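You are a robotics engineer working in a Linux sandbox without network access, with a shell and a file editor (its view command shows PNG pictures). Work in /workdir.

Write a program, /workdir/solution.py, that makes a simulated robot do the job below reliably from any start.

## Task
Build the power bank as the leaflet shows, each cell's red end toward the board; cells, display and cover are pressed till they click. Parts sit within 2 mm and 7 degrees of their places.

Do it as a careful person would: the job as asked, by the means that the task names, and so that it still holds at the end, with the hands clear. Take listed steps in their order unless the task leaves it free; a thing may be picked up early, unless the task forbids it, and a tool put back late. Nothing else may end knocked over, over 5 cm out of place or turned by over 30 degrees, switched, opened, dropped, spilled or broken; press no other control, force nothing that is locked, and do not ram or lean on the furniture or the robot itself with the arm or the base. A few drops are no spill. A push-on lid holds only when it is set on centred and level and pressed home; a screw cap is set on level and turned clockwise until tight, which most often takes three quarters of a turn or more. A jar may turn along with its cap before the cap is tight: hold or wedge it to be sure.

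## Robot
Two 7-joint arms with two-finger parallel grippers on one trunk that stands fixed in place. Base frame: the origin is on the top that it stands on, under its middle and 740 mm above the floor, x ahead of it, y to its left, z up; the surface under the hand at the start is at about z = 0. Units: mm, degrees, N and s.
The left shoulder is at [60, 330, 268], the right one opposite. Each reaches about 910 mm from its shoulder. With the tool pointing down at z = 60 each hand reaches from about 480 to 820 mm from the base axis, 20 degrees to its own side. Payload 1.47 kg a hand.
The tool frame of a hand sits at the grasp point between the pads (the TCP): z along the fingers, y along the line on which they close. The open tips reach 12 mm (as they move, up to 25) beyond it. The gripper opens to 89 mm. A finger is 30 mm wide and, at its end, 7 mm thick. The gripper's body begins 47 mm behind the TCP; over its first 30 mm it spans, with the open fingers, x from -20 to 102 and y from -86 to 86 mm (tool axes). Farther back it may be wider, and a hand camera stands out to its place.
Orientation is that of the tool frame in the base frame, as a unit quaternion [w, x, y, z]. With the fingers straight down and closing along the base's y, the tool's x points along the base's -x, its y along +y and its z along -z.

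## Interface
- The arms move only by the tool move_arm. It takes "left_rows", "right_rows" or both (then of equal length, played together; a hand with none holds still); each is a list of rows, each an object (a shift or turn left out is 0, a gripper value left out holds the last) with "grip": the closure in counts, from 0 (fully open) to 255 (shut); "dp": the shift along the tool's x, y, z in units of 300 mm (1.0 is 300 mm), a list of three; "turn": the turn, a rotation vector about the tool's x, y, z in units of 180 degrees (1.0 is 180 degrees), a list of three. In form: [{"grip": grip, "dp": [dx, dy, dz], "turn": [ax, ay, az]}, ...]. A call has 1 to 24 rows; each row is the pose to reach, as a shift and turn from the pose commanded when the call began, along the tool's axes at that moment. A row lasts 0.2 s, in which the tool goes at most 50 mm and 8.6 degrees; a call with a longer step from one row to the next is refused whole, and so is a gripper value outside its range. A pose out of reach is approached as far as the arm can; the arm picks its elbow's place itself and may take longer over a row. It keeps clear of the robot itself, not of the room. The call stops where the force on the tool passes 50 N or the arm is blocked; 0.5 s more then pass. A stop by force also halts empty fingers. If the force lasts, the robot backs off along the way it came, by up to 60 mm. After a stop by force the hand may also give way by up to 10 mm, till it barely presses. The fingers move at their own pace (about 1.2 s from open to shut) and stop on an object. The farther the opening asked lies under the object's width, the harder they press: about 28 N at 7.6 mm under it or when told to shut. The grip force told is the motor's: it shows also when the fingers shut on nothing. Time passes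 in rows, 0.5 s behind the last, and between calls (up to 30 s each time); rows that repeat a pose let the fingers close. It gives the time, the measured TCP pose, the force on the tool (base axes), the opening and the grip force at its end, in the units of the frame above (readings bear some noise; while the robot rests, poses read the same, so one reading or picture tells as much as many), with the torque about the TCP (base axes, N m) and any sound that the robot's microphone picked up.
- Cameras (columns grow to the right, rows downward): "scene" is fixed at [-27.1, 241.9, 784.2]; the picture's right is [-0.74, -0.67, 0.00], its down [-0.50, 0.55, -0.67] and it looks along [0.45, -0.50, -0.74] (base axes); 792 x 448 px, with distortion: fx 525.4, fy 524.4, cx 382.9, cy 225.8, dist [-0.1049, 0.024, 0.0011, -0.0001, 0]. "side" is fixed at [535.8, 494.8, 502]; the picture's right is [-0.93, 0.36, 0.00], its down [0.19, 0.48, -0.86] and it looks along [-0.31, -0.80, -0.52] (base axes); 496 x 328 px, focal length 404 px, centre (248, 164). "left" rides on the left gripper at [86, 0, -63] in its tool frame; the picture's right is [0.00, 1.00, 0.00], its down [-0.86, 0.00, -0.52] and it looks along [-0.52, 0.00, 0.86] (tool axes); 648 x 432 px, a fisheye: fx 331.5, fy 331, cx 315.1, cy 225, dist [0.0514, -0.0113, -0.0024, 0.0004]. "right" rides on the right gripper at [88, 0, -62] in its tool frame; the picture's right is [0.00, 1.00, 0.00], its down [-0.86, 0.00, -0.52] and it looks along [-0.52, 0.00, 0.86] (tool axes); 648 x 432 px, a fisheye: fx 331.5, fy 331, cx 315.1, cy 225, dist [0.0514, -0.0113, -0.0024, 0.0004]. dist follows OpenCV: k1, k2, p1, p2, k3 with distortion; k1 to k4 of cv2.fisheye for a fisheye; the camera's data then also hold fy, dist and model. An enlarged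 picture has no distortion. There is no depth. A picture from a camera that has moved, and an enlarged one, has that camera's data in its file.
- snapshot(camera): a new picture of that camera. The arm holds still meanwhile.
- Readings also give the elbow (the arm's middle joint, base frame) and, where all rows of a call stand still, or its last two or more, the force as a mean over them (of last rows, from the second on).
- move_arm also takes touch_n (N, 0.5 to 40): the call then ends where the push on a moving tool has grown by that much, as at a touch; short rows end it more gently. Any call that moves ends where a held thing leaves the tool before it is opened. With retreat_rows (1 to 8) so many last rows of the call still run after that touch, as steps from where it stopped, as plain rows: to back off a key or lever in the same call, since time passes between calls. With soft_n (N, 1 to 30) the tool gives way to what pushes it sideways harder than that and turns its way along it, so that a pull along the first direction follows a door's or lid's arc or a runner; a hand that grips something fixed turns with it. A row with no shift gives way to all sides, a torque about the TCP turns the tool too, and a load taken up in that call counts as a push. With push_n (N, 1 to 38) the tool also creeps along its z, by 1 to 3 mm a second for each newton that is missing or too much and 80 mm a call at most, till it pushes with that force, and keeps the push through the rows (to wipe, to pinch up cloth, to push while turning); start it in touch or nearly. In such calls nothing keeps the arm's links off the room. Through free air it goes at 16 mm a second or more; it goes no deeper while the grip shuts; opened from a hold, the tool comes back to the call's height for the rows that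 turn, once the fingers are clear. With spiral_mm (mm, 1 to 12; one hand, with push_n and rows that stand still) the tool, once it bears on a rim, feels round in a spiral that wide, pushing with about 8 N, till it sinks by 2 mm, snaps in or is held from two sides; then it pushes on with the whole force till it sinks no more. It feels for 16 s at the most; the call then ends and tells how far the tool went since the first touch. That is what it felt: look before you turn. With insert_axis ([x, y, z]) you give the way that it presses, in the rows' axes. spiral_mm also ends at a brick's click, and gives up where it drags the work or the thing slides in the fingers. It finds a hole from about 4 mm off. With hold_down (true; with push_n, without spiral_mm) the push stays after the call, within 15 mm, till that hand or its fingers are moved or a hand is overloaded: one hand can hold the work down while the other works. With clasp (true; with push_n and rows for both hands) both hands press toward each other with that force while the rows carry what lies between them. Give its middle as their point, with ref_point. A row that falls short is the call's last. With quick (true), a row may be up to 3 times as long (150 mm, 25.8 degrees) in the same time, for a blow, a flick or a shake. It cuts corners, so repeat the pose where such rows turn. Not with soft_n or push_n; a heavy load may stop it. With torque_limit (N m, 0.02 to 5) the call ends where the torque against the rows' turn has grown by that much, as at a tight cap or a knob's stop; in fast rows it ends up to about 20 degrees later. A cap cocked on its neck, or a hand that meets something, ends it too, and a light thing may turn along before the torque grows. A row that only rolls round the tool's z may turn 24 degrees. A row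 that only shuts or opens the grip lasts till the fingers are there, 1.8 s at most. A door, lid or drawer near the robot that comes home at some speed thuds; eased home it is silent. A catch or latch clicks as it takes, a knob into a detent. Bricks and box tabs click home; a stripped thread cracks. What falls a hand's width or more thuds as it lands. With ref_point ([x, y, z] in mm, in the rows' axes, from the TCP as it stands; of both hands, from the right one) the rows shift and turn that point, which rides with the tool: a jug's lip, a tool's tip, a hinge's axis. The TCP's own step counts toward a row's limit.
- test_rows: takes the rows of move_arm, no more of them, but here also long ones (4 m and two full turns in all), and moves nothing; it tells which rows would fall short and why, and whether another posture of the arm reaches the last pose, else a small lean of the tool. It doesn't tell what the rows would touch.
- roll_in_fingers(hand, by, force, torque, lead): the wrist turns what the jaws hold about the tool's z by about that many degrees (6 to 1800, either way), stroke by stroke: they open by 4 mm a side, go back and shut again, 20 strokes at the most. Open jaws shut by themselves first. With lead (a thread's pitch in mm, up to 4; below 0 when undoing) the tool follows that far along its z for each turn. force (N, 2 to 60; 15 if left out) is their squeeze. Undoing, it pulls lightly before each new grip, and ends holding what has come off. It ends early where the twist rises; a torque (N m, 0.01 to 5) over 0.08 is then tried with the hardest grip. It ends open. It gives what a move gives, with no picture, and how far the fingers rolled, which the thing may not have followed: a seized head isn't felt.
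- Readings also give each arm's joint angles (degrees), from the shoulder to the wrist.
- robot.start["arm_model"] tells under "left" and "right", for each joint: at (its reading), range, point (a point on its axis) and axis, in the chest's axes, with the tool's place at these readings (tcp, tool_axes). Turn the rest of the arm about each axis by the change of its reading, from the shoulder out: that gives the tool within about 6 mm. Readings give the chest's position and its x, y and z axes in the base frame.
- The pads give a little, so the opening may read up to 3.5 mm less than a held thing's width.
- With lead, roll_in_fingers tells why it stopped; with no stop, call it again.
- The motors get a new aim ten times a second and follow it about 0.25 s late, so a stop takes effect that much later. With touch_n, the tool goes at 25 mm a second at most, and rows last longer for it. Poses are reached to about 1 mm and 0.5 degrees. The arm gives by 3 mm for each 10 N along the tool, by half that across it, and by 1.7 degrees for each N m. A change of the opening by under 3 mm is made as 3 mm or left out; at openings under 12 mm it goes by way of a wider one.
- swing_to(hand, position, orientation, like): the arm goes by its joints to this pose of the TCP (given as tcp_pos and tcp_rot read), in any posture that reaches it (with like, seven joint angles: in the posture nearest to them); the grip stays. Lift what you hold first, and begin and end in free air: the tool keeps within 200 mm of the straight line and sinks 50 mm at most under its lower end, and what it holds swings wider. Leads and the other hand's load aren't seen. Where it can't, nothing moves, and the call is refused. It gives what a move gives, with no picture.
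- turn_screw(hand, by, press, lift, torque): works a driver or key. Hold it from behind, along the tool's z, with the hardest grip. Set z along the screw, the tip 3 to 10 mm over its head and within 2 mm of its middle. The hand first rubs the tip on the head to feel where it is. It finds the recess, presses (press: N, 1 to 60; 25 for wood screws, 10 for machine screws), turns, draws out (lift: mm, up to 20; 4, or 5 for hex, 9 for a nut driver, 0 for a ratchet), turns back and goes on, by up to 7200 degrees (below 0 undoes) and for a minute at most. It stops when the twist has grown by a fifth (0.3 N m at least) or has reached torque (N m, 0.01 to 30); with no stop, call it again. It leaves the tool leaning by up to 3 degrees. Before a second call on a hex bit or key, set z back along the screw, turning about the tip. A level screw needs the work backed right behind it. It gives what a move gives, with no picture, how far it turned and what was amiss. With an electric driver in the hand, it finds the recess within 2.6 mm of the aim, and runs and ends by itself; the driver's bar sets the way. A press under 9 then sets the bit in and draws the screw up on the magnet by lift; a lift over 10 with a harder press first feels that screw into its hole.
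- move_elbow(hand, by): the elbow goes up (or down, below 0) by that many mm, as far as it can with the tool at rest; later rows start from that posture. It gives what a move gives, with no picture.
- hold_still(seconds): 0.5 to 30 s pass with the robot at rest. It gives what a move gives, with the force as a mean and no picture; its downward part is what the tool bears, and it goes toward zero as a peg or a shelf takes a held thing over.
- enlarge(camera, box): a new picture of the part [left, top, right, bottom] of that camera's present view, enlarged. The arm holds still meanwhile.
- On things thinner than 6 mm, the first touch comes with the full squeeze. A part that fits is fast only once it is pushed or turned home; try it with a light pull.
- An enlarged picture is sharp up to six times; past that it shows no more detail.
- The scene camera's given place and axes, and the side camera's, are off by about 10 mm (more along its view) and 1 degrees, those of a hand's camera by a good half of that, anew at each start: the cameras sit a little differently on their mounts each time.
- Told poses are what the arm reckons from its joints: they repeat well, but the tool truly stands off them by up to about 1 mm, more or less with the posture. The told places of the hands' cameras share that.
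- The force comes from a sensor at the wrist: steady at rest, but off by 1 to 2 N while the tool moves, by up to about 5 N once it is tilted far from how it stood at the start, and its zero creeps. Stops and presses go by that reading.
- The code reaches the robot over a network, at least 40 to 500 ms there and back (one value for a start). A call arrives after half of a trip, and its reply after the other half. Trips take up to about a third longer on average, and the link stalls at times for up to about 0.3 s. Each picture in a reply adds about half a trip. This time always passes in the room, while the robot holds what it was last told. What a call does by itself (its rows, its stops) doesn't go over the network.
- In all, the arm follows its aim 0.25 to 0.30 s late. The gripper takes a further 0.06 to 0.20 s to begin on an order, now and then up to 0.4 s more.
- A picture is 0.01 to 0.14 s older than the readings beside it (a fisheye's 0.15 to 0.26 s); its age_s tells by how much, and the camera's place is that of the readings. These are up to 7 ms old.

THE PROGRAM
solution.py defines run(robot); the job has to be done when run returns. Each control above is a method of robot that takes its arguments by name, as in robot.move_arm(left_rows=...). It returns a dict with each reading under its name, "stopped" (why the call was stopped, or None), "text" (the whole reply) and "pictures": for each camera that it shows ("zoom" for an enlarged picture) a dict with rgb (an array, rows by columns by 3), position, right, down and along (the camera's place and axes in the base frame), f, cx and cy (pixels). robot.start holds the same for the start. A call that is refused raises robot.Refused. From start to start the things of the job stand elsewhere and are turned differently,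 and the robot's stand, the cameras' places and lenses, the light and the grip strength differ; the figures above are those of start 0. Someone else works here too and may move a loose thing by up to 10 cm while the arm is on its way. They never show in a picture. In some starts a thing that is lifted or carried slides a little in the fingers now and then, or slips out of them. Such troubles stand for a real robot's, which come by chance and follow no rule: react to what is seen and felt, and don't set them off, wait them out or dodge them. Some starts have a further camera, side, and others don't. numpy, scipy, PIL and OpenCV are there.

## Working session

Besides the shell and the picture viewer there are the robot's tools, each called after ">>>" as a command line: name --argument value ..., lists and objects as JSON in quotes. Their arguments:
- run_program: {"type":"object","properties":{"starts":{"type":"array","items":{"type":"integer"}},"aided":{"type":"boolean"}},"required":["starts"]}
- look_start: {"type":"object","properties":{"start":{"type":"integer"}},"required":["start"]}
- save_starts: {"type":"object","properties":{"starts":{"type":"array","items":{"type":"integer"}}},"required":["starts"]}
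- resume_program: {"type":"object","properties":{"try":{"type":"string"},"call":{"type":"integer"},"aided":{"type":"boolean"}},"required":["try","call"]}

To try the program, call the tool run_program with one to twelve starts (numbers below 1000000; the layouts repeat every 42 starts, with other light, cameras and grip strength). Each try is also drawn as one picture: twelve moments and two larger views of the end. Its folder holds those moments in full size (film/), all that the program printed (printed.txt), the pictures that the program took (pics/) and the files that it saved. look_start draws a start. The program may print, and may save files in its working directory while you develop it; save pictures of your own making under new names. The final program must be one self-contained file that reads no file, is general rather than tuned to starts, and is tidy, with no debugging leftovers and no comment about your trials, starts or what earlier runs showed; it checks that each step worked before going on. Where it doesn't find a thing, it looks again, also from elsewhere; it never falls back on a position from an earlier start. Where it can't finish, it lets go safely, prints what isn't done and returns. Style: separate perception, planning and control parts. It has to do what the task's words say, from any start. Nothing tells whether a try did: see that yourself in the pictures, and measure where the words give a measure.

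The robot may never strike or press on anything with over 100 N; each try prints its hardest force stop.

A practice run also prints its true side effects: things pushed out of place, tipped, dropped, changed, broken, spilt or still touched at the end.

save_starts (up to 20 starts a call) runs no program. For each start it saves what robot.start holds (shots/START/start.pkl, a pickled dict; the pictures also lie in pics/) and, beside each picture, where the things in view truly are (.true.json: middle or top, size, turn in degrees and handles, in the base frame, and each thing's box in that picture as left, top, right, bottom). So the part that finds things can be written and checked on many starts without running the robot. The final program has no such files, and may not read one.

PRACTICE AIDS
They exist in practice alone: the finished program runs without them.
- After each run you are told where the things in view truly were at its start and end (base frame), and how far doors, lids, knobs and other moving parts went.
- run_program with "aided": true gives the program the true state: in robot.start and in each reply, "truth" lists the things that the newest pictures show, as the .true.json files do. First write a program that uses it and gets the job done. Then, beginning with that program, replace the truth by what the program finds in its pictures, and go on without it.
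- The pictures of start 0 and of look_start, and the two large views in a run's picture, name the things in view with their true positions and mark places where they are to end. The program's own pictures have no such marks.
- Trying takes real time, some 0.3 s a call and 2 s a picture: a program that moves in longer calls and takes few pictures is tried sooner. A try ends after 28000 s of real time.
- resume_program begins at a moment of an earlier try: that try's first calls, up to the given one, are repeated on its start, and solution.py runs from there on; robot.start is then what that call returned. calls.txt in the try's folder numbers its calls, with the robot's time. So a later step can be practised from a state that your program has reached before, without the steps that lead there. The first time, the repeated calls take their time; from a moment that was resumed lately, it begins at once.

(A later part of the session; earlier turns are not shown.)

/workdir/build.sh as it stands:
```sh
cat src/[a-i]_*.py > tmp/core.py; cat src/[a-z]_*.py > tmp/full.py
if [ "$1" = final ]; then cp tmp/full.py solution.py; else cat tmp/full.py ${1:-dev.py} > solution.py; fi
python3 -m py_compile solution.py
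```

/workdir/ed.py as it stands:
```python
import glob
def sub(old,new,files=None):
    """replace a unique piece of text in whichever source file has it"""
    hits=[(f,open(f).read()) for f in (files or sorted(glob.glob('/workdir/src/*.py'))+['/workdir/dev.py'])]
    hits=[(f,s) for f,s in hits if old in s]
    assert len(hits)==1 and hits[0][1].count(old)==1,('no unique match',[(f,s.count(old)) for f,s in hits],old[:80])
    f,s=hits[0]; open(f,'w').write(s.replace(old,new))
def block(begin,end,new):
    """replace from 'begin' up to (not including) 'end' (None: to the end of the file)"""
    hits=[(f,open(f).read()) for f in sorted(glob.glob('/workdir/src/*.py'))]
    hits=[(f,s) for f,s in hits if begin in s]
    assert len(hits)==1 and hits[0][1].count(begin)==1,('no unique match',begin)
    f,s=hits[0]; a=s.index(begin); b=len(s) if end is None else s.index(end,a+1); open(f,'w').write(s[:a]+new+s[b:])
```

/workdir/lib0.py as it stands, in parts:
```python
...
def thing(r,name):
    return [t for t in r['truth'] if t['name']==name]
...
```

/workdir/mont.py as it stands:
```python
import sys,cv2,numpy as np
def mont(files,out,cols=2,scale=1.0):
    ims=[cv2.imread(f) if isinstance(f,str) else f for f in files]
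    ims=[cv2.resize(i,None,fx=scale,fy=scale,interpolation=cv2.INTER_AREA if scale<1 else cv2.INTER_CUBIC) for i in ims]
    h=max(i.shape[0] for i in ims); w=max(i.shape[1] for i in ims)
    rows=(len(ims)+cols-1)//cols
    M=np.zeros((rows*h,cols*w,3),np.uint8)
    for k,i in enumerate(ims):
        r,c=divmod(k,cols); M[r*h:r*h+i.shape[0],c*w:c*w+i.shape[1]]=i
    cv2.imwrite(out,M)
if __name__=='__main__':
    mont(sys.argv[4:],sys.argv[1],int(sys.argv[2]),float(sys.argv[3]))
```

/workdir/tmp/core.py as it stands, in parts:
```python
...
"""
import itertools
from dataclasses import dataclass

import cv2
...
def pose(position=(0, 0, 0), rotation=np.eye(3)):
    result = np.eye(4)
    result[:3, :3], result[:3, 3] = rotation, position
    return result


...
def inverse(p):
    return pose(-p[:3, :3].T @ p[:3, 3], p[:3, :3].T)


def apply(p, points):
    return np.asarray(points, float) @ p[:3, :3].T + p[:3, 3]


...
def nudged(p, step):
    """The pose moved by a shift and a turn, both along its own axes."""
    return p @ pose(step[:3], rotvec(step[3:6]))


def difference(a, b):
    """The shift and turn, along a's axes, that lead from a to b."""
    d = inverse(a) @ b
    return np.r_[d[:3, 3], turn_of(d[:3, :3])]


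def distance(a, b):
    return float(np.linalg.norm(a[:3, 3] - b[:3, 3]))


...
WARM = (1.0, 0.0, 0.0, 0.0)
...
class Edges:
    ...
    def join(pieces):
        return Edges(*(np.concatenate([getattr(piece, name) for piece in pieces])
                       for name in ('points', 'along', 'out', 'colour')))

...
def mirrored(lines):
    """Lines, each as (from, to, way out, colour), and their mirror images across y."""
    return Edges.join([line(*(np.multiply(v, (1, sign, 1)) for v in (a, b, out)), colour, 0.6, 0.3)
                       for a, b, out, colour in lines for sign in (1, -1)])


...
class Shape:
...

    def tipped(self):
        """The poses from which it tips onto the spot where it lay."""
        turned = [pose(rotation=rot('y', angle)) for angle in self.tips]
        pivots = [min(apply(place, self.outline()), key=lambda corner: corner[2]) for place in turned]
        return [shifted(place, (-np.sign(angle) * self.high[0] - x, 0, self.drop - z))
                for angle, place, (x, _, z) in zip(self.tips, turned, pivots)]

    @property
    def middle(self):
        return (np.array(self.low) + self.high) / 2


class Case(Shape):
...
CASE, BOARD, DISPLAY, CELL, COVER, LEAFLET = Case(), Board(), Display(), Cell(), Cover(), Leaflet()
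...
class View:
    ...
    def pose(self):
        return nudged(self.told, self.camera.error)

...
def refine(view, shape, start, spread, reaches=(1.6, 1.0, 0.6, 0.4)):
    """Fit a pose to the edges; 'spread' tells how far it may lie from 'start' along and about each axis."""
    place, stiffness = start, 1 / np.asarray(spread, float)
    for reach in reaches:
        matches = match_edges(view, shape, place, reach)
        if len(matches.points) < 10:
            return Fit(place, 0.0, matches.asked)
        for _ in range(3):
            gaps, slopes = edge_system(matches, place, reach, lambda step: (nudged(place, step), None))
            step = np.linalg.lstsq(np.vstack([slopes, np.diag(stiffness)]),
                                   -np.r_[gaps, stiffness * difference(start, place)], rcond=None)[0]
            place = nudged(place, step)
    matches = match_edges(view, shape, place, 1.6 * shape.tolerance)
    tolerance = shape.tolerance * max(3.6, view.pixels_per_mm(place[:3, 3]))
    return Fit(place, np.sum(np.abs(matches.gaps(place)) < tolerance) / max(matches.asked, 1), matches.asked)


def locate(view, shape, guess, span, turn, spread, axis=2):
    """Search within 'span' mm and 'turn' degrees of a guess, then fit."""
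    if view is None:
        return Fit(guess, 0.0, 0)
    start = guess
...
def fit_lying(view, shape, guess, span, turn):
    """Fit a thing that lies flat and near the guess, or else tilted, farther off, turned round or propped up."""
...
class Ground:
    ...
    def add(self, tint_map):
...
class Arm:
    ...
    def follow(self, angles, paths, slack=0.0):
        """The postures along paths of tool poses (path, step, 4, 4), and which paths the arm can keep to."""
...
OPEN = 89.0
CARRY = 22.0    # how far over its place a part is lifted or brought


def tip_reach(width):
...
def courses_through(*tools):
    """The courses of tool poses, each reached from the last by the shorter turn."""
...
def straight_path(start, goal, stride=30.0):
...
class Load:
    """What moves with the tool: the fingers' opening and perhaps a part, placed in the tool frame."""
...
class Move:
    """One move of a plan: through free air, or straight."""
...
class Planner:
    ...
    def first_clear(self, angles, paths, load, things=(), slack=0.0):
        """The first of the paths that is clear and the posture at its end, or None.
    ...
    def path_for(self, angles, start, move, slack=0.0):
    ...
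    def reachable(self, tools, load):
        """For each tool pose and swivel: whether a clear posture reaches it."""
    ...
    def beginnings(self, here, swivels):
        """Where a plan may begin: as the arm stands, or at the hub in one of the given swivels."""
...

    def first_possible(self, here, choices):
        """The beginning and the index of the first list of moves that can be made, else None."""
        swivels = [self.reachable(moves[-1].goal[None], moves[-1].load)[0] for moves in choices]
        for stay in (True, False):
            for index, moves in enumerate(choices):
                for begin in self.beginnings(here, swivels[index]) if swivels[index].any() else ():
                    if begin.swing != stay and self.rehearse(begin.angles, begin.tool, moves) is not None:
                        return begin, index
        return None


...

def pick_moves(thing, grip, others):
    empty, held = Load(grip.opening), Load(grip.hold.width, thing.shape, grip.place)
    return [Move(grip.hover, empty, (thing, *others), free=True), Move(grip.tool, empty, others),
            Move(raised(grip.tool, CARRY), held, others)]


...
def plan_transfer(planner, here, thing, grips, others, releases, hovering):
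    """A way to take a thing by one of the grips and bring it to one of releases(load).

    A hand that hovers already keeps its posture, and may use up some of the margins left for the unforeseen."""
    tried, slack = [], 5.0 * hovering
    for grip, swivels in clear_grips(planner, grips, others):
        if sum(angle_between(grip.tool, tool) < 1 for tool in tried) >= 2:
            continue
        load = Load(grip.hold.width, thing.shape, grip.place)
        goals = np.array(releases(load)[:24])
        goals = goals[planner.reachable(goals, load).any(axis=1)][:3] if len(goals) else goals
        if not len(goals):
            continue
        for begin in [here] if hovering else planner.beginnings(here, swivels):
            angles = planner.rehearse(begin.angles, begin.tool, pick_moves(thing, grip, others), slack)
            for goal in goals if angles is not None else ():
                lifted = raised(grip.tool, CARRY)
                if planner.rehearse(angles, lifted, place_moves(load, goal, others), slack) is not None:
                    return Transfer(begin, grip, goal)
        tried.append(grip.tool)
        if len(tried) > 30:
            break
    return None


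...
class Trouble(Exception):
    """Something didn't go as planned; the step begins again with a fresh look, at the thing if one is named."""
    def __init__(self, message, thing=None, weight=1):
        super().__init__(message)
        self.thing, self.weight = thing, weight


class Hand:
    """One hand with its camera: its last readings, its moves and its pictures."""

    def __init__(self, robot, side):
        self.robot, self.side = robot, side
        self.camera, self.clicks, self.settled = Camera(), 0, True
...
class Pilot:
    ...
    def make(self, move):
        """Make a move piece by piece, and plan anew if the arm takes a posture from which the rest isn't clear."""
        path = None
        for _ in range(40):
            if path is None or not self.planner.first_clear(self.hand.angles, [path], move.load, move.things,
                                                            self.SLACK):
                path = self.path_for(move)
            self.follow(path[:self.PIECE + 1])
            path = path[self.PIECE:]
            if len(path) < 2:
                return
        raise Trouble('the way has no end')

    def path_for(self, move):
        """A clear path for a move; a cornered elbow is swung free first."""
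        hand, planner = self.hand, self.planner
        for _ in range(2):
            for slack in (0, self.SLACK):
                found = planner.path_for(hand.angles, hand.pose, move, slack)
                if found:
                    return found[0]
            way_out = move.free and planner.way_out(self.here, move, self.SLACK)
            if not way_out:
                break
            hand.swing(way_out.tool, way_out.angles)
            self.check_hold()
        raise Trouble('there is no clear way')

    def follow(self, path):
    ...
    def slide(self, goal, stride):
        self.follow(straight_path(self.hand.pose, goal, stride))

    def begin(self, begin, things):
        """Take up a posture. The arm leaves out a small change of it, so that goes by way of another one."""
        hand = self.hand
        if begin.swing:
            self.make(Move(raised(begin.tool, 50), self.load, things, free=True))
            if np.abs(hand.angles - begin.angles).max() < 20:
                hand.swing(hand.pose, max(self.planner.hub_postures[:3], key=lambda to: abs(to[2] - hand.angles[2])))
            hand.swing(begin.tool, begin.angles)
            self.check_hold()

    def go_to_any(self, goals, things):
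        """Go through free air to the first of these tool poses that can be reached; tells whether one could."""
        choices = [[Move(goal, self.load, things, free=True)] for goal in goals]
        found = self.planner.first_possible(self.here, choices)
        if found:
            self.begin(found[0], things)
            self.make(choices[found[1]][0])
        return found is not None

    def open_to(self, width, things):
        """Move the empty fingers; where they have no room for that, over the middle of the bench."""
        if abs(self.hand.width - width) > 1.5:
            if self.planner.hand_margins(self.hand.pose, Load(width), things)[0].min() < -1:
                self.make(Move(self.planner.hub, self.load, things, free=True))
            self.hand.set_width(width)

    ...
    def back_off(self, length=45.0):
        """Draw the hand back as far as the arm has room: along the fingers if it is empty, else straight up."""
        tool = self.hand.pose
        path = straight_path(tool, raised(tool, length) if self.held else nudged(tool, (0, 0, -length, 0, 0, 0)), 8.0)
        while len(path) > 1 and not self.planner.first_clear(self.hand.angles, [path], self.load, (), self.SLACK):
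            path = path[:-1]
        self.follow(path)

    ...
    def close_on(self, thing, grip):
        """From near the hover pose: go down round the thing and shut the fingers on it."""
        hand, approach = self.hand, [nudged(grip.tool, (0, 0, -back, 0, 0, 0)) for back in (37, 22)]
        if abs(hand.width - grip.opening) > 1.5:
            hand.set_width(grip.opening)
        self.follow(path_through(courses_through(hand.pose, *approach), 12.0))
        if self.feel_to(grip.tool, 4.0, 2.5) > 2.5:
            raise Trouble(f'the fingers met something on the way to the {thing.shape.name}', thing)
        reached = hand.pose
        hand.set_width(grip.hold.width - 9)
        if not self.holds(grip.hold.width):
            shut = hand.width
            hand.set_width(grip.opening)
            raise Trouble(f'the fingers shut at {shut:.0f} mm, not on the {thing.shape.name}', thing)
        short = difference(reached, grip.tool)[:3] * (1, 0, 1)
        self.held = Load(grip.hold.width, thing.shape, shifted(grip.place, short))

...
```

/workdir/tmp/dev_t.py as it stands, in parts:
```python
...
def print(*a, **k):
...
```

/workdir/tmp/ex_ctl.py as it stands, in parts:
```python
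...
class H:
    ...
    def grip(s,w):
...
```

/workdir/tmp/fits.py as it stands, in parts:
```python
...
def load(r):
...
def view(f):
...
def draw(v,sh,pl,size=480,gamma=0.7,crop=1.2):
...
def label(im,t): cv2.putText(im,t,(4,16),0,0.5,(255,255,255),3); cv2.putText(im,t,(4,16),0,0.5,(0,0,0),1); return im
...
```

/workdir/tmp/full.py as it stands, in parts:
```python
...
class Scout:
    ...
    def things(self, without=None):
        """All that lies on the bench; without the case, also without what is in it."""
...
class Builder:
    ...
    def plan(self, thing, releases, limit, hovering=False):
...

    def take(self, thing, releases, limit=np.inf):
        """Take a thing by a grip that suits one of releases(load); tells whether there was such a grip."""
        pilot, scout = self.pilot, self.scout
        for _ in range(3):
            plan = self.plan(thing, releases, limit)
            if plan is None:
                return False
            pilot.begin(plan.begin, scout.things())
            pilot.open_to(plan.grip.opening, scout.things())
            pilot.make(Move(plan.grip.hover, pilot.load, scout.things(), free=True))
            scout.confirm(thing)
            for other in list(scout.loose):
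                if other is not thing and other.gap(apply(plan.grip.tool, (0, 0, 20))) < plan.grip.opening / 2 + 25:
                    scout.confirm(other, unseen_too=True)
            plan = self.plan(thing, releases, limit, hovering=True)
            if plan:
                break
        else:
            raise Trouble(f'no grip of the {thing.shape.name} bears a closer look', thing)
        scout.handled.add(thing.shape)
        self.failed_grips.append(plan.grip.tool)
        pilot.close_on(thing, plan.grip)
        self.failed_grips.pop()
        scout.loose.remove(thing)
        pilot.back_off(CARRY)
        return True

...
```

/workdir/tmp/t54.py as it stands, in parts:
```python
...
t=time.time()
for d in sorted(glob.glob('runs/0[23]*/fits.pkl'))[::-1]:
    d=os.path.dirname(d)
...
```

```bash
cd /workdir && cat > tmp/e56.py <<'EOF'
from ed import *
sub('''        self.thing, self.weight = thing, weight

''', '''        self.thing, self.weight = thing, weight


class NoWay(Trouble):
    def __init__(self):
        super().__init__('there is no clear way')

''')
sub('''            if path is None or not self.planner.first_clear(self.hand.angles, [path], move.load, move.things,
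                                                            self.SLACK):
''', '''            if path is None or not self.is_clear(path, move.things):
''')
sub('''        raise Trouble('the way has no end')
''', '''        raise NoWay()

    def is_clear(self, path, things=()):
        return self.planner.first_clear(self.hand.angles, [path], self.load, things, self.SLACK) is not None
''')
sub('''        raise Trouble('there is no clear way')
''', '''        raise NoWay()
''')
sub('''        self.follow(straight_path(self.hand.pose, goal, stride))
''', '''        path = straight_path(self.hand.pose, goal, stride)
        if not self.is_clear(path):
            raise NoWay()
        self.follow(path)
''')
sub('''not self.planner.first_clear(self.hand.angles, [path], self.load, (), self.SLACK):
            path = path[:-1]''', '''not self.is_clear(path):
            path = path[:-1]''')
block('''        found = self.planner.first_possible(self.here, choices)
''', '''    def open_to(''', '''        for _ in range(3):
            found = self.planner.first_possible(self.here, choices)
            if found is None:
                break
            begin, index = found
            try:
                self.begin(begin, things)
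                self.make(choices.pop(index)[0])
                return True
            except NoWay:
                continue
        return False

''')
sub('''    @property
    def hover(self):
        return nudged(self.tool, (0, 0, -55, 0, 0, 0))
''', '''    def back(self, length):
        return nudged(self.tool, (0, 0, -length, 0, 0, 0))

    @property
    def hover(self):
        return self.back(55)
''')
sub('''def pick_moves(thing, grip, others):
    empty, held = Load(grip.opening), Load(grip.hold.width, thing.shape, grip.place)
    return [Move(grip.hover, empty, (thing, *others), free=True), Move(grip.tool, empty, others),
''', '''def pick_moves(thing, grip, others, hovering):
    empty, held = Load(grip.opening), Load(grip.hold.width, thing.shape, grip.place)
    above = grip.back(APPROACH[0]) if hovering else grip.hover
    return [Move(above, empty, (thing, *others), free=not hovering), Move(grip.tool, empty, others),
''')
sub('''pick_moves(thing, grip, others), slack)''', '''pick_moves(thing, grip, others, hovering), slack)''')
sub('''CARRY = 22.0    # how far over its place a part is lifted or brought
''', '''CARRY = 22.0           # how far over its place a part is lifted or brought
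APPROACH = (37, 22)    # how far before a grip the hand lines up with it, and begins to feel its way
''')
sub('''        hand, approach = self.hand, [nudged(grip.tool, (0, 0, -back, 0, 0, 0)) for back in (37, 22)]
''', '''        hand = self.hand
''')
sub('''courses_through(hand.pose, *approach), 12.0))''', '''courses_through(hand.pose, *map(grip.back, APPROACH)), 12.0))''')
sub('''            pilot.begin(plan.begin, scout.things())
            pilot.open_to(plan.grip.opening, scout.things())
            pilot.make(Move(plan.grip.hover, pilot.load, scout.things(), free=True))
''', '''            with self.trying(plan.grip):
                pilot.begin(plan.begin, scout.things())
                pilot.open_to(plan.grip.opening, scout.things())
                pilot.make(Move(plan.grip.hover, pilot.load, scout.things(), free=True))
''')
sub('''        self.failed_grips.append(plan.grip.tool)
        pilot.close_on(thing, plan.grip)
        self.failed_grips.pop()
''', '''        with self.trying(plan.grip):
            pilot.close_on(thing, plan.grip)
''')
sub('''    def take(self, thing, releases, limit=np.inf):
''', '''    @contextmanager
    def trying(self, grip):
        """A grip that meets trouble is not chosen again."""
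        self.failed_grips.append(grip.tool)
        yield
        self.failed_grips.pop()

    def take(self, thing, releases, limit=np.inf):
''')
sub('''import itertools
''', '''import itertools
from contextlib import contextmanager
''')
# go_to_any with single moves
sub('''        choices = [[Move(goal, self.load, things, free=True)] for goal in goals]
''', '''        moves = [Move(goal, self.load, things, free=True) for goal in goals]
''')
sub('''first_possible(self.here, choices)''', '''first_possible(self.here, moves)''')
sub('''self.make(choices.pop(index)[0])''', '''self.make(moves.pop(index))''')
block('''    def first_possible(self, here, choices):''', None, '''    def first_possible(self, here, moves):
        """The beginning and the index of the first of these moves that can be made, else None."""
        swivels = [self.reachable(move.goal[None], move.load)[0] for move in moves]
        for stay in (True, False):
            for index, move in enumerate(moves):
                for begin in self.beginnings(here, swivels[index]) if swivels[index].any() else ():
                    if begin.swing != stay and self.path_for(begin.angles, begin.tool, move):
                        return begin, index
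        return None
''')
EOF
PYTHONPATH=. python3 tmp/e56.py && sh build.sh && grep -n "first_possible\|pick_moves" src/*.py tmp/w5.py; n=$(grep -n "!! board: the board lies askew" runs/035_start0/log.txt | head -1 | cut -d: -f1); sed -n "$((n-12)),$((n+30))p" runs/035_start0/log.txt | grep -v "hold_still\|move_arm [0-9]* {}  " | cut -c1-150
```

```text
src/g_plan.py:300:    def first_possible(self, here, moves):
src/h_grips.py:109:def pick_moves(thing, grip, others, hovering):
src/h_grips.py:141:            angles = planner.rehearse(begin.angles, begin.tool, pick_moves(thing, grip, others, hovering), slack)
src/i_hand.py:189:            found = self.planner.first_possible(self.here, moves)
  fit p28 refit case span 3 q 0.80 n 267 (273.8 -188.6 3.5 | -0.1 0.1 33.1) d [ 0.2 -0.  -0.1  0.   0.2  0.1]
  fit p28 refit case span 3 q 0.80 n 267 (273.8 -188.7 3.5 | -0.0 0.3 33.1) d [ 0.2 -0.  -0.1  0.1  0.4  0.1]
  #87 move_arm 3 {'touch_n': 4.0}  [ 212.5 -227.8   41.3] w 35.6 F [ 0.6 -0.5 -0.2]    
  #88 move_arm 1 {} grip 139 [ 212.5 -227.8   41.3] w 40.0 F [ 0.3 -0.6 -0.1]    
  fit p29 refit case span 3 q 0.74 n 553 (274.2 -188.4 3.7 | -0.3 -0.5 33.3) d [ 0.4 -0.   0.2 -0.2 -0.6  0.1]
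  fit p29 refit case span 3 q 0.87 n 570 (273.9 -188.8 3.8 | -1.7 -2.0 33.1) d [-0.1 -0.1  0.3 -1.6 -2.1 -0. ]
  fit p30 refit board span 3 q 0.67 n 244 (213.2 -228.8 12.5 | -1.7 -2.0 33.1) d [-0.8 -0.7  4.2 -0.   0.  -0. ]
  fit p30 refit board span 3 q 0.90 n 244 (212.8 -229.2 13.4 | -2.0 1.7 33.1) d [-1.3 -0.9  5.1 -0.3  3.8  0.1]
rests_on board [-1.3 -0.9  5.1 -0.3  3.8  0.1] False
!! board: the board lies askew
> review
  #93 move_arm 1 {} grip 0 [ 226.  -219.1   83.2] w 88.8 F [ 0.8 -0.4 -0.2]    
  fit p31 refit case span 3 q 0.97 n 586 (273.9 -188.7 3.9 | -1.7 -2.0 33.1) d [ 0.1  0.   0.  -0.  -0.   0. ]
  fit p32 refit board span 3 q 0.91 n 244 (212.4 -228.2 14.5 | -2.0 1.7 33.0) d [ 0.2  1.   1.2 -0.  -0.  -0. ]
  fit p32 refit board span 3 q 0.90 n 244 (212.6 -228.4 14.1 | -3.9 2.2 32.9) d [ 0.2  0.8  0.8 -1.9  0.4 -0.2]
< review 0.8s 
rests_on board [-1.1  0.1  6.3 -0.3  3.8  0. ] False
> fetch board
> plan board(212.4 -228.2 14.5 | -2.0 1.7 33.0)
< plan 0.3s cost 12 open 47.0 swing False (210.7 -228.1 45.0 | 177.9 21.7 32.3)
  #102 move_arm 1 {} grip 120 [ 237.5 -231.6  108.1] w 47.2 F [ 0.9 -0.6 -0.4]    
  fit p33 refit board span 3 q 0.32 n 178 (214.6 -226.5 12.7 | -2.0 1.7 33.2) d [ 2.8  0.3 -1.7  0.  -0.   0.1]
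  fit p33 refit board span 3 q 0.34 n 184 (213.7 -226.9 12.7 | -0.3 -1.0 33.5) d [ 1.9  0.4 -1.8  1.7 -2.7  0.4]
  fit p33 refit board span 12 q 0.31 n 178 (214.5 -226.6 12.7 | -2.0 1.7 33.2) d [ 2.7  0.3 -1.8  0.  -0.   0.2]
  fit p33 refit board span 12 q 0.31 n 178 (213.7 -227.0 12.6 | -0.6 -1.3 33.6) d [ 1.8  0.4 -1.9  1.4 -3.   0.5]
  fit p33 refit board span 8 q 0.15 n 290 (203.4 -234.5 9.8 | 2.0 -1.7 -147.1) d [-4.9  0.2 -5.1  0.  -0.  -0.1]
  fit p33 refit board span 8 q 0.16 n 290 (203.3 -234.6 9.9 | 1.4 -2.3 -146.9) d [-4.7  0.2 -4.9 -0.6 -0.5  0.1]
  fit p33 fit_lying board span 4 q 0.73 n 178 (215.4 -226.8 9.6 | -1.6 -3.6 33.8) d [  7.   -0.3   3.8 -13.9  -5.3   1.1]
  fit p33 fit_lying board span 4 q 0.74 n 178 (215.5 -226.6 9.9 | -1.1 -0.7 33.1) d [  6.4  -0.2   5.6   0.9 -20.5   0.1]
  fit p33 fit_lying board span 4 q 0.70 n 236 (216.2 -226.5 10.2 | -1.2 -22.5 33.3) d [  6.7  -0.4   3.   14.9 -24.   -3.6]
```

```bash
cd /workdir && cat > tmp/t56.py <<'EOF'
import sys; sys.path.insert(0,'tmp')
from fits import *
F=load('035_start0'); ims=[]
case=[f for f in F if f['call']==31][0]['pose']; seat=case@Case.BOARD_SEAT
for c in (30,32,33):
    fs=[f for f in F if f['call']==c]; f=max(fs,key=lambda f:f['q']); v=view(f)
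    ims.append(label(draw(v,BOARD,f['pose']),'p%d best q%.2f'%(c,f['q'])))
for c in (30,32,33):
    f=[f for f in F if f['call']==c][0]; v=view(f)
    r=locate(v,BOARD,seat,2,3,(2,2,0.3,0.3,0.3,5)); print(c,r.quality,r.count,difference(seat,r.pose),apply(inverse(seat),v.pose[:3,3]))
    ims.append(label(draw(v,BOARD,r.pose),'p%d seat q%.2f'%(c,r.quality)))
mont(ims,'tmp/a.png',3,1)
EOF
OMP_NUM_THREADS=1 python3 tmp/t56.py
```

```text
30 0.7090163934426229 244 [-0.16 -0.31  1.34  0.23 -0.18  0.24] [-31.64 -11.51 171.18]
32 0.6434426229508197 244 [-0.11 -0.01  1.49 -0.09 -0.3   0.78] [-20.69   6.5  195.97]
33 0.7247191011235955 178 [ 1.92 -0.14  1.29  0.29 -0.    0.29] [124.91   6.04 118.62]
```

View /workdir/tmp/a.png

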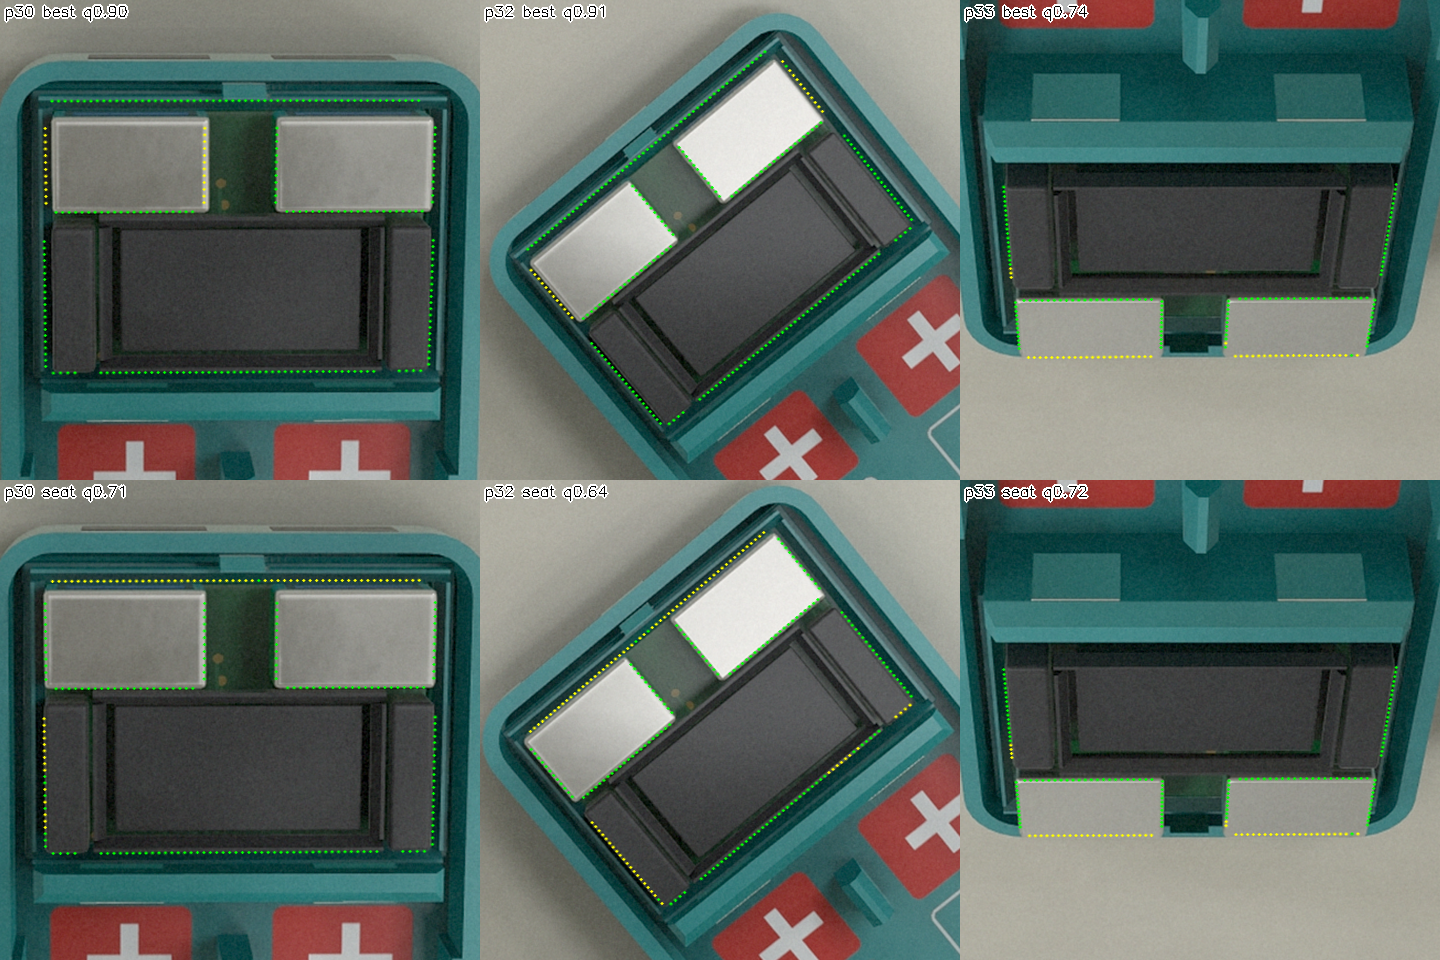

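```bash
cd /workdir && cat > tmp/t57.py <<'EOF'
import sys; sys.path.insert(0,'tmp')
from fits import *
class Seated(Board):
    twin=None
    def edges(self, eye):
        e=super().edges(eye); return e[np.all(e.colour==WARM,axis=1)]
class Seated2(Board):
    twin=None
    def edges(self, eye):
        lines = [((-11.5, 3.26, 6.8), (-4, 3.26, 6.8), (0, -1, 0), WARM),((-3.45, 4, 6.8+0.5*(eye[0]>0)), (-3.45, 17, 6.8+0.5*(eye[0]>0)), (1, 0, 0), WARM),
                 ((-11.5, 17.6, 6.8), (-4, 17.6, 6.8), (0, 1, 0), WARM),((-12.2, 4, 7.0), (-12.2, 17, 7.0), (-1, 0, 0), WARM)]
        return mirrored(lines)
S=[BOARD,Seated(),Seated2()]; R=[[],[],[]]
for d in sorted(glob.glob('runs/0[23]*/fits.pkl')):
    d=os.path.dirname(d)
    try: F=load(d)
    except Exception: continue
    seen=set(); case=None
    for f in F:
        if f['shape']=='case' and f['q']>0.7: case=f['pose']
        if f['shape']=='board' and f['who']=='refit' and case is not None and f['call'] not in seen and f['file'] and os.path.exists(f['file']) and not f['content']:
            seat=case@Case.BOARD_SEAT
            if distance(seat,f['guess'])<9:
                seen.add(f['call']); v=view(f); out=[]
                for s,r in zip(S,R):
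                    fit=fit_lying(v,s,seat,3,3); df=difference(seat,fit.pose); r.append(np.r_[df,fit.quality,fit.count]); out.append('%5.1f %5.1f %5.1f %4.1f %4.1f q%.2f n%3d'%(*df[:5],fit.quality,fit.count))
                print(d[5:].ljust(12),'%3d'%f['call'],' | '.join(out),flush=True)
for r in R: r=np.array(r); print(np.median(r,0),r.std(0))
EOF
OMP_NUM_THREADS=1 timeout 550 python3 tmp/t57.py
```

```text
Traceback (most recent call last):
  File "/workdir/tmp/t57.py", line 21, in <module>
    if f['shape']=='board' and f['who']=='refit' and case is not None and f['call'] not in seen and f['file'] and os.path.exists(f['file']) and not f['content']:
                                                                                                                                                    ~^^^^^^^^^^^
KeyError: 'content'
```

```bash
cd /workdir && sed -i "s/not f\['content'\]/not f.get('content')/" tmp/t57.py && OMP_NUM_THREADS=1 timeout 550 python3 tmp/t57.py
```

```text
021_start23   31   0.1   0.1   1.1 -0.0  0.0 q0.94 n290 |  -0.1   0.1   1.4 -0.0 -0.0 q1.00 n 92 |  -0.4   0.1   1.8 -0.0 -0.0 q1.00 n136
022_start3    38   8.1   0.5   1.4 -0.0 14.7 q0.62 n236 |   8.2   0.4   1.5 -1.6 14.8 q1.00 n136 |   8.1   0.4   1.5 -1.8 15.5 q1.00 n136
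022_start3    67 -22.8  -0.5   6.2 -3.2 12.7 q0.95 n236 |  -7.4   0.2   6.6  8.4  0.5 q1.00 n 92 |  -7.4   0.2   6.3  8.1  1.9 q1.00 n136
022_start3    69 -21.2  -0.4   4.1 -2.8 -7.2 q0.81 n236 |  -7.4  -0.2   6.9  7.5  0.1 q1.00 n 92 |  -7.3  -0.2   7.0  7.3 -0.7 q1.00 n136
023_start0    29  -0.6   0.4  -0.3 -1.5 -1.6 q0.99 n186 |  -0.6   0.6  -0.9 -0.0  0.0 q1.00 n 92 |  -1.1   0.6  -0.4 -0.0 -0.0 q0.96 n136
023_start1    30   0.9   0.3   1.3  0.0 -0.0 q1.00 n178 |  -0.1   0.5  -0.3  0.0 -0.0 q1.00 n136 |  -0.1   0.5  -0.1  0.0 -0.0 q1.00 n136
023_start2    36  -0.9   0.0   0.8  0.7 -2.0 q0.98 n232 |  -1.3  -0.1   0.7  0.0 -0.0 q1.00 n 92 |  -1.5   0.0   1.0  0.0 -0.0 q0.99 n136
023_start3    29  -1.3  -0.1   1.3  0.0  0.0 q1.00 n232 |  -1.6  -0.1   1.6  0.0 -0.0 q1.00 n 92 |  -1.9  -0.1   2.0 -0.0 -0.0 q1.00 n136
024_start1    31   0.9   0.2   1.3  0.0 -0.0 q1.00 n178 |   0.3   0.4   0.3  0.0 -0.0 q1.00 n136 |   0.3   0.4   0.5  0.0 -0.0 q1.00 n136
024_start4    27  -1.4  -0.3   1.4  0.0  0.0 q1.00 n232 |  -1.8  -0.3   1.8  0.0  0.0 q1.00 n 92 |  -2.1  -0.3   2.1 -0.0 -0.0 q1.00 n136
024_start5    28  -0.3  -0.1   1.0 -0.0  0.0 q1.00 n232 |  -0.6  -0.1   1.5 -0.0  0.0 q1.00 n 92 |  -0.9  -0.0   1.8  0.0 -0.0 q1.00 n136
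024_start6    53   0.4   1.0   1.8  0.0  0.0 q0.75 n211 |   0.4   1.0   1.9 -0.0  0.0 q1.00 n 80 |   0.3   2.1   3.4  0.0 -0.0 q1.00 n136
024_start6    54  -0.4   0.2   1.8 -0.0  0.0 q0.99 n232 |  -0.8   0.2   2.6 -0.0  0.0 q0.93 n 92 |  -0.5   0.2   3.3  0.1 -4.5 q0.96 n136
024_start6    60  -1.1   0.5   1.7  0.0  0.0 q1.00 n232 |  -1.5   0.6   2.2  0.0  0.0 q1.00 n 92 |  -1.6   0.6   2.3  0.0 -0.0 q1.00 n136
024_start7    29  -0.1   0.4   1.2 -0.0  0.0 q1.00 n232 |  -0.6   0.5   1.8 -0.0  0.0 q1.00 n 92 |  -1.0   0.5   2.1  0.0 -0.0 q1.00 n136
024_start8    41  -1.2   0.8   1.6  0.0 -0.0 q0.95 n232 |  -1.3   0.9   1.5  1.3 -0.1 q1.00 n 92 |  -1.7   0.7   2.2  0.0 -0.0 q0.96 n136
027_start13   31  -0.7  -0.7   0.9 -0.0  0.0 q1.00 n232 |  -1.1  -0.7   1.5  0.0  0.0 q1.00 n 92 |  -1.4  -0.7   1.8  0.0 -0.0 q1.00 n136
027_start14   33  -1.7  -1.0   2.8  0.3  0.5 q0.92 n283 |  -1.6  -1.0   2.5 -0.0  0.0 q1.00 n 92 |  -1.8  -1.1   3.0 -0.0 -0.0 q1.00 n136
027_start16   41   2.0   0.7   1.9  0.0 -0.0 q0.99 n178 |   2.0   0.7   1.9 -0.0  0.0 q0.99 n136 |   2.0   0.7   2.0 -0.0  0.0 q0.97 n136
027_start16   44   1.4   0.3   1.4  0.0 -0.0 q1.00 n145 |   1.3   0.3   1.3 -0.0 -0.0 q1.00 n124 |   1.8   0.4   2.0  0.0  0.0 q1.00 n136
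027_start5    30  -0.8  -0.0   1.6 -0.0  0.0 q1.00 n232 |  -1.1  -0.0   2.0 -0.0 -0.0 q0.98 n 92 |  -1.3  -0.0   2.3  0.0 -0.0 q0.99 n136
027_start6    45  -2.4  -0.0   4.8 -0.4  4.4 q0.82 n290 |  -2.7   0.1   7.0 -0.0  0.0 q1.00 n 92 |  -3.2   0.0   6.2 -0.2  6.3 q0.99 n136
027_start6    48  -3.4   1.1   6.9  1.3 14.5 q1.00 n211 |  -1.4   0.5   6.5 -0.0  0.0 q0.96 n 80 |  -1.5   0.7   7.4 -0.0  0.0 q0.99 n136
027_start6    49  -3.4   0.2   7.0  0.0  0.0 q0.79 n244 |  -2.1   0.2   7.6 -0.0  0.0 q1.00 n 92 |  -1.7   0.2   5.9  0.0  0.0 q0.99 n136
027_start6    71   3.5  -0.2   3.3  0.0  0.0 q0.84 n178 |   2.4  -0.0   2.2  0.0  0.0 q0.99 n136 |   1.6  -0.1   1.6  0.0  3.3 q0.98 n136
027_start6    74   0.5  -1.9   3.2 -0.0  0.0 q0.99 n145 |   0.4  -1.7   3.1 -0.0  0.0 q1.00 n124 |   0.4  -1.7   3.1 -0.0  0.0 q1.00 n136
027_start9    36  -0.4   0.4   0.8  0.0  0.0 q1.00 n232 |  -0.8   0.4   1.3  0.0 -0.0 q1.00 n 92 |  -1.0   0.4   1.5 -0.0 -0.0 q1.00 n136
029_start17   37   2.2   0.1   2.0  0.0  0.0 q0.99 n178 |   2.4   0.1   2.2  0.0  0.0 q1.00 n136 |   2.4   0.1   2.2  0.0  0.0 q1.00 n136
029_start17   40   3.0  -0.8   3.3  0.0  0.0 q0.91 n145 |   4.1  -1.1   4.9 -0.0  0.0 q0.90 n124 |   2.2  -0.3   2.3 -0.0  0.0 q0.97 n136
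029_start21   30  -1.3   0.1   1.1 -0.0 -0.0 q0.97 n232 |  -1.6   0.1   1.4  0.0 -0.0 q1.00 n 92 |  -1.9   0.1   1.6  0.0 -0.0 q1.00 n136
029_start22   29  -0.6   0.3   1.5 -0.0 -0.0 q0.96 n232 |  -1.2   0.6   2.2  1.7 -0.5 q0.99 n 92 |  -1.1   0.6   2.3  1.6 -1.7 q1.00 n136
029_start26   31   2.6   1.8   4.3  2.6 -11.0 q0.89 n244 |   1.8   1.4   2.7  0.0 -0.0 q1.00 n 92 |   2.1   1.8   5.3  2.1 -11.9 q1.00 n136
029_start26   32 -14.0   3.6   2.1 -18.9 -3.1 q0.61 n236 |   1.0   2.1   3.7  3.0 -0.9 q0.97 n 92 |   1.3   1.8   5.7  1.3 -12.9 q0.96 n136
029_start26   39  -1.3  -0.1   1.1  0.0  0.0 q1.00 n232 |  -1.7  -0.1   1.7  0.0  0.0 q1.00 n 92 |  -2.0  -0.1   2.1 -0.0 -0.0 q1.00 n136
029_start30   27  -0.6   0.2   1.1 -0.0  0.0 q1.00 n232 |  -1.1   0.2   1.9 -0.0 -0.0 q1.00 n 92 |  -1.3   0.2   2.0 -0.0 -0.0 q1.00 n136
029_start31   27  -0.4  -0.0   1.1  0.0 -0.0 q1.00 n232 |  -0.0  -0.1   0.4 -0.0 -0.0 q1.00 n 92 |   0.2  -0.1   0.1 -0.0  0.0 q1.00 n136
030_start0    29  -0.8  -0.7  -0.0 -0.0 -0.0 q0.91 n186 |  -0.8  -0.7  -0.4 -0.0  0.0 q1.00 n 92 |  -1.0  -0.7   0.2 -0.0 -0.0 q1.00 n136
030_start10   31  -1.0  -0.6   1.4 -0.0  0.0 q0.97 n232 |  -1.4  -0.5   2.0  0.0 -0.0 q1.00 n 92 |  -1.8  -0.5   2.3  0.0 -0.0 q1.00 n136
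030_start11   28   1.3  -0.2   2.0 -0.0  0.0 q1.00 n178 |   1.6  -0.1   2.5  0.0  0.0 q1.00 n136 |   1.6  -0.1   2.6  0.0  0.0 q1.00 n136
030_start12   31  -0.8   0.1   1.6 -0.0  0.0 q1.00 n232 |  -1.2   0.1   2.0 -0.0 -0.0 q1.00 n 92 |  -1.5   0.1   2.3 -0.0 -0.0 q1.00 n136
030_start15   51  -0.9  -0.3   1.1  0.0  0.0 q1.00 n232 |  -1.3  -0.3   1.6  0.0  0.0 q1.00 n 92 |  -1.6  -0.3   1.8 -0.0 -0.0 q0.99 n136
030_start18   30  -0.2  -0.1   1.3 -0.0  0.0 q0.99 n232 |  -0.5  -0.1   1.6 -0.0 -0.0 q1.00 n 92 |  -0.9  -0.1   1.9 -0.0 -0.0 q1.00 n136
030_start2    34  -0.9   0.5   0.0  1.2 -2.2 q0.99 n231 |  -1.4   0.3   0.1  0.0 -0.0 q1.00 n 92 |  -0.8   0.2  -0.9  0.0  0.0 q0.98 n136
030_start3    27  -0.9   0.3   1.2  0.0  0.0 q1.00 n232 |  -1.2   0.3   1.6  0.0 -0.0 q1.00 n 92 |  -1.6   0.3   1.9 -0.0 -0.0 q1.00 n136
033_start0    28  -0.5  -0.1   1.6 -0.0  0.0 q0.85 n186 |   0.0   0.1  -0.2 -0.0 -0.0 q1.00 n 92 |  -0.3   0.0   0.3  0.0 -0.0 q1.00 n136
033_start0    31  -1.3   4.7   8.6  0.5  7.9 q0.83 n211 |   0.5   0.4   1.4 -0.0  0.0 q1.00 n 80 |   0.3   1.2   2.8  0.0 -0.0 q1.00 n136
033_start0    39   1.3  -0.8   1.3  0.0  0.0 q0.99 n145 |   1.7  -0.9   2.0 -0.0  0.0 q1.00 n124 |   1.8  -0.9   2.2 -0.0  0.0 q1.00 n136
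033_start14   34  -0.7  -0.6   1.5  0.0 -0.0 q0.98 n232 |  -0.5  -0.6   0.8 -0.0 -0.0 q0.97 n 92 |  -0.3  -0.9   1.5 -2.0 -3.6 q1.00 n136
034_start23  117   0.3   0.3   1.8 -3.9  1.5 q1.00 n178 |   1.2   0.2   3.0 -0.0  0.0 q0.96 n136 |   0.5   0.2   2.3 -2.2  1.8 q0.97 n136
034_start23  120   0.3  -2.7   1.5 -3.8  3.0 q0.99 n145 |   0.6  -2.7   1.8 -0.0  0.0 q0.96 n136 |   0.4  -2.8   1.7 -3.1  3.8 q0.99 n136
034_start23  121   0.8  -2.4   2.7 -0.0  0.0 q0.96 n178 |   1.4  -2.5   4.0  0.0  0.0 q1.00 n136 |   1.4  -2.5   4.2  0.0  0.0 q0.99 n136
034_start23  127   0.6   0.0   1.2 -0.0  0.0 q1.00 n178 |   1.2   0.0   1.7 -0.0  0.0 q1.00 n136 |   0.8  -0.0   1.5  0.0  0.0 q1.00 n136
035_start0    30  -1.3  -0.9   5.1 -0.3  3.8 q0.90 n244 |  -0.3  -0.4   2.2  0.0  0.0 q1.00 n 92 |  -0.4  -0.4   2.7 -0.0 -0.0 q1.00 n136
035_start0    32  -1.1  -0.1   6.0 -1.8  3.4 q0.90 n244 |  -0.3  -0.0   2.4 -0.0 -0.0 q1.00 n 92 |  -1.2  -0.4   0.7 -2.7  9.1 q1.00 n136
035_start0    33   2.1  -0.1   1.5  0.0 -0.0 q0.73 n178 |   2.3  -0.1   1.6  0.0  0.0 q0.67 n136 |   2.3  -0.1   1.6  0.0  0.0 q0.67 n136
035_start0    40   1.3  -1.2   2.2 -0.0  0.0 q0.98 n145 |   1.3  -1.2   2.2 -0.0  0.0 q1.00 n124 |   1.4  -1.3   2.5 -0.0  0.0 q1.00 n136
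035_start19   29  -0.5  -0.2   1.2 -0.0  0.0 q1.00 n232 |  -0.8  -0.2   1.6 -0.0  0.0 q1.00 n 92 |  -1.2  -0.2   1.9 -0.0 -0.0 q1.00 n136
035_start20   34  -0.3   0.0   1.6 -0.0  0.0 q0.99 n245 |  -0.4   0.0   1.7  0.0  0.0 q1.00 n 92 |  -0.8   0.0   2.1  0.0 -0.0 q1.00 n136
035_start24   31  -0.6   0.2   1.1  0.0  0.0 q1.00 n232 |  -1.1   0.2   1.7  0.0 -0.0 q1.00 n 92 |  -1.4   0.2   2.1  0.0 -0.0 q1.00 n136
035_start25   33  -0.7  -0.4   1.5  0.0 -0.0 q1.00 n232 |  -1.1  -0.4   1.8  0.0 -0.0 q1.00 n 92 |  -1.1  -0.3   1.8  0.0  0.0 q1.00 n136
035_start27   28  -0.5  -0.1   1.1  0.0  0.0 q0.99 n232 |  -0.7  -0.1   1.5  0.0 -0.0 q1.00 n 92 |  -1.0  -0.2   1.7 -0.0 -0.0 q0.98 n136
035_start28   30  -0.2   0.2   1.3  0.0  0.0 q1.00 n232 |  -0.5   0.2   1.6 -0.0 -0.0 q0.99 n 92 |  -0.7   0.2   1.8 -0.0 -0.0 q0.99 n136
[ -0.55   0.01   1.51   0.     0.    -0.05   0.99 232.  ] [ 4.54  1.04  1.76  2.56  3.76 38.74  0.09 34.92]
[-0.59  0.05  1.8  -0.    0.   -0.09  1.   92.  ] [ 2.13  0.75  1.71  1.48  1.88  1.47  0.04 18.81]
[ -0.9    0.03   2.06   0.    -0.    -0.06   1.   136.  ] [2.12 0.8  1.66 1.58 3.46 1.31 0.04 0.  ]
```

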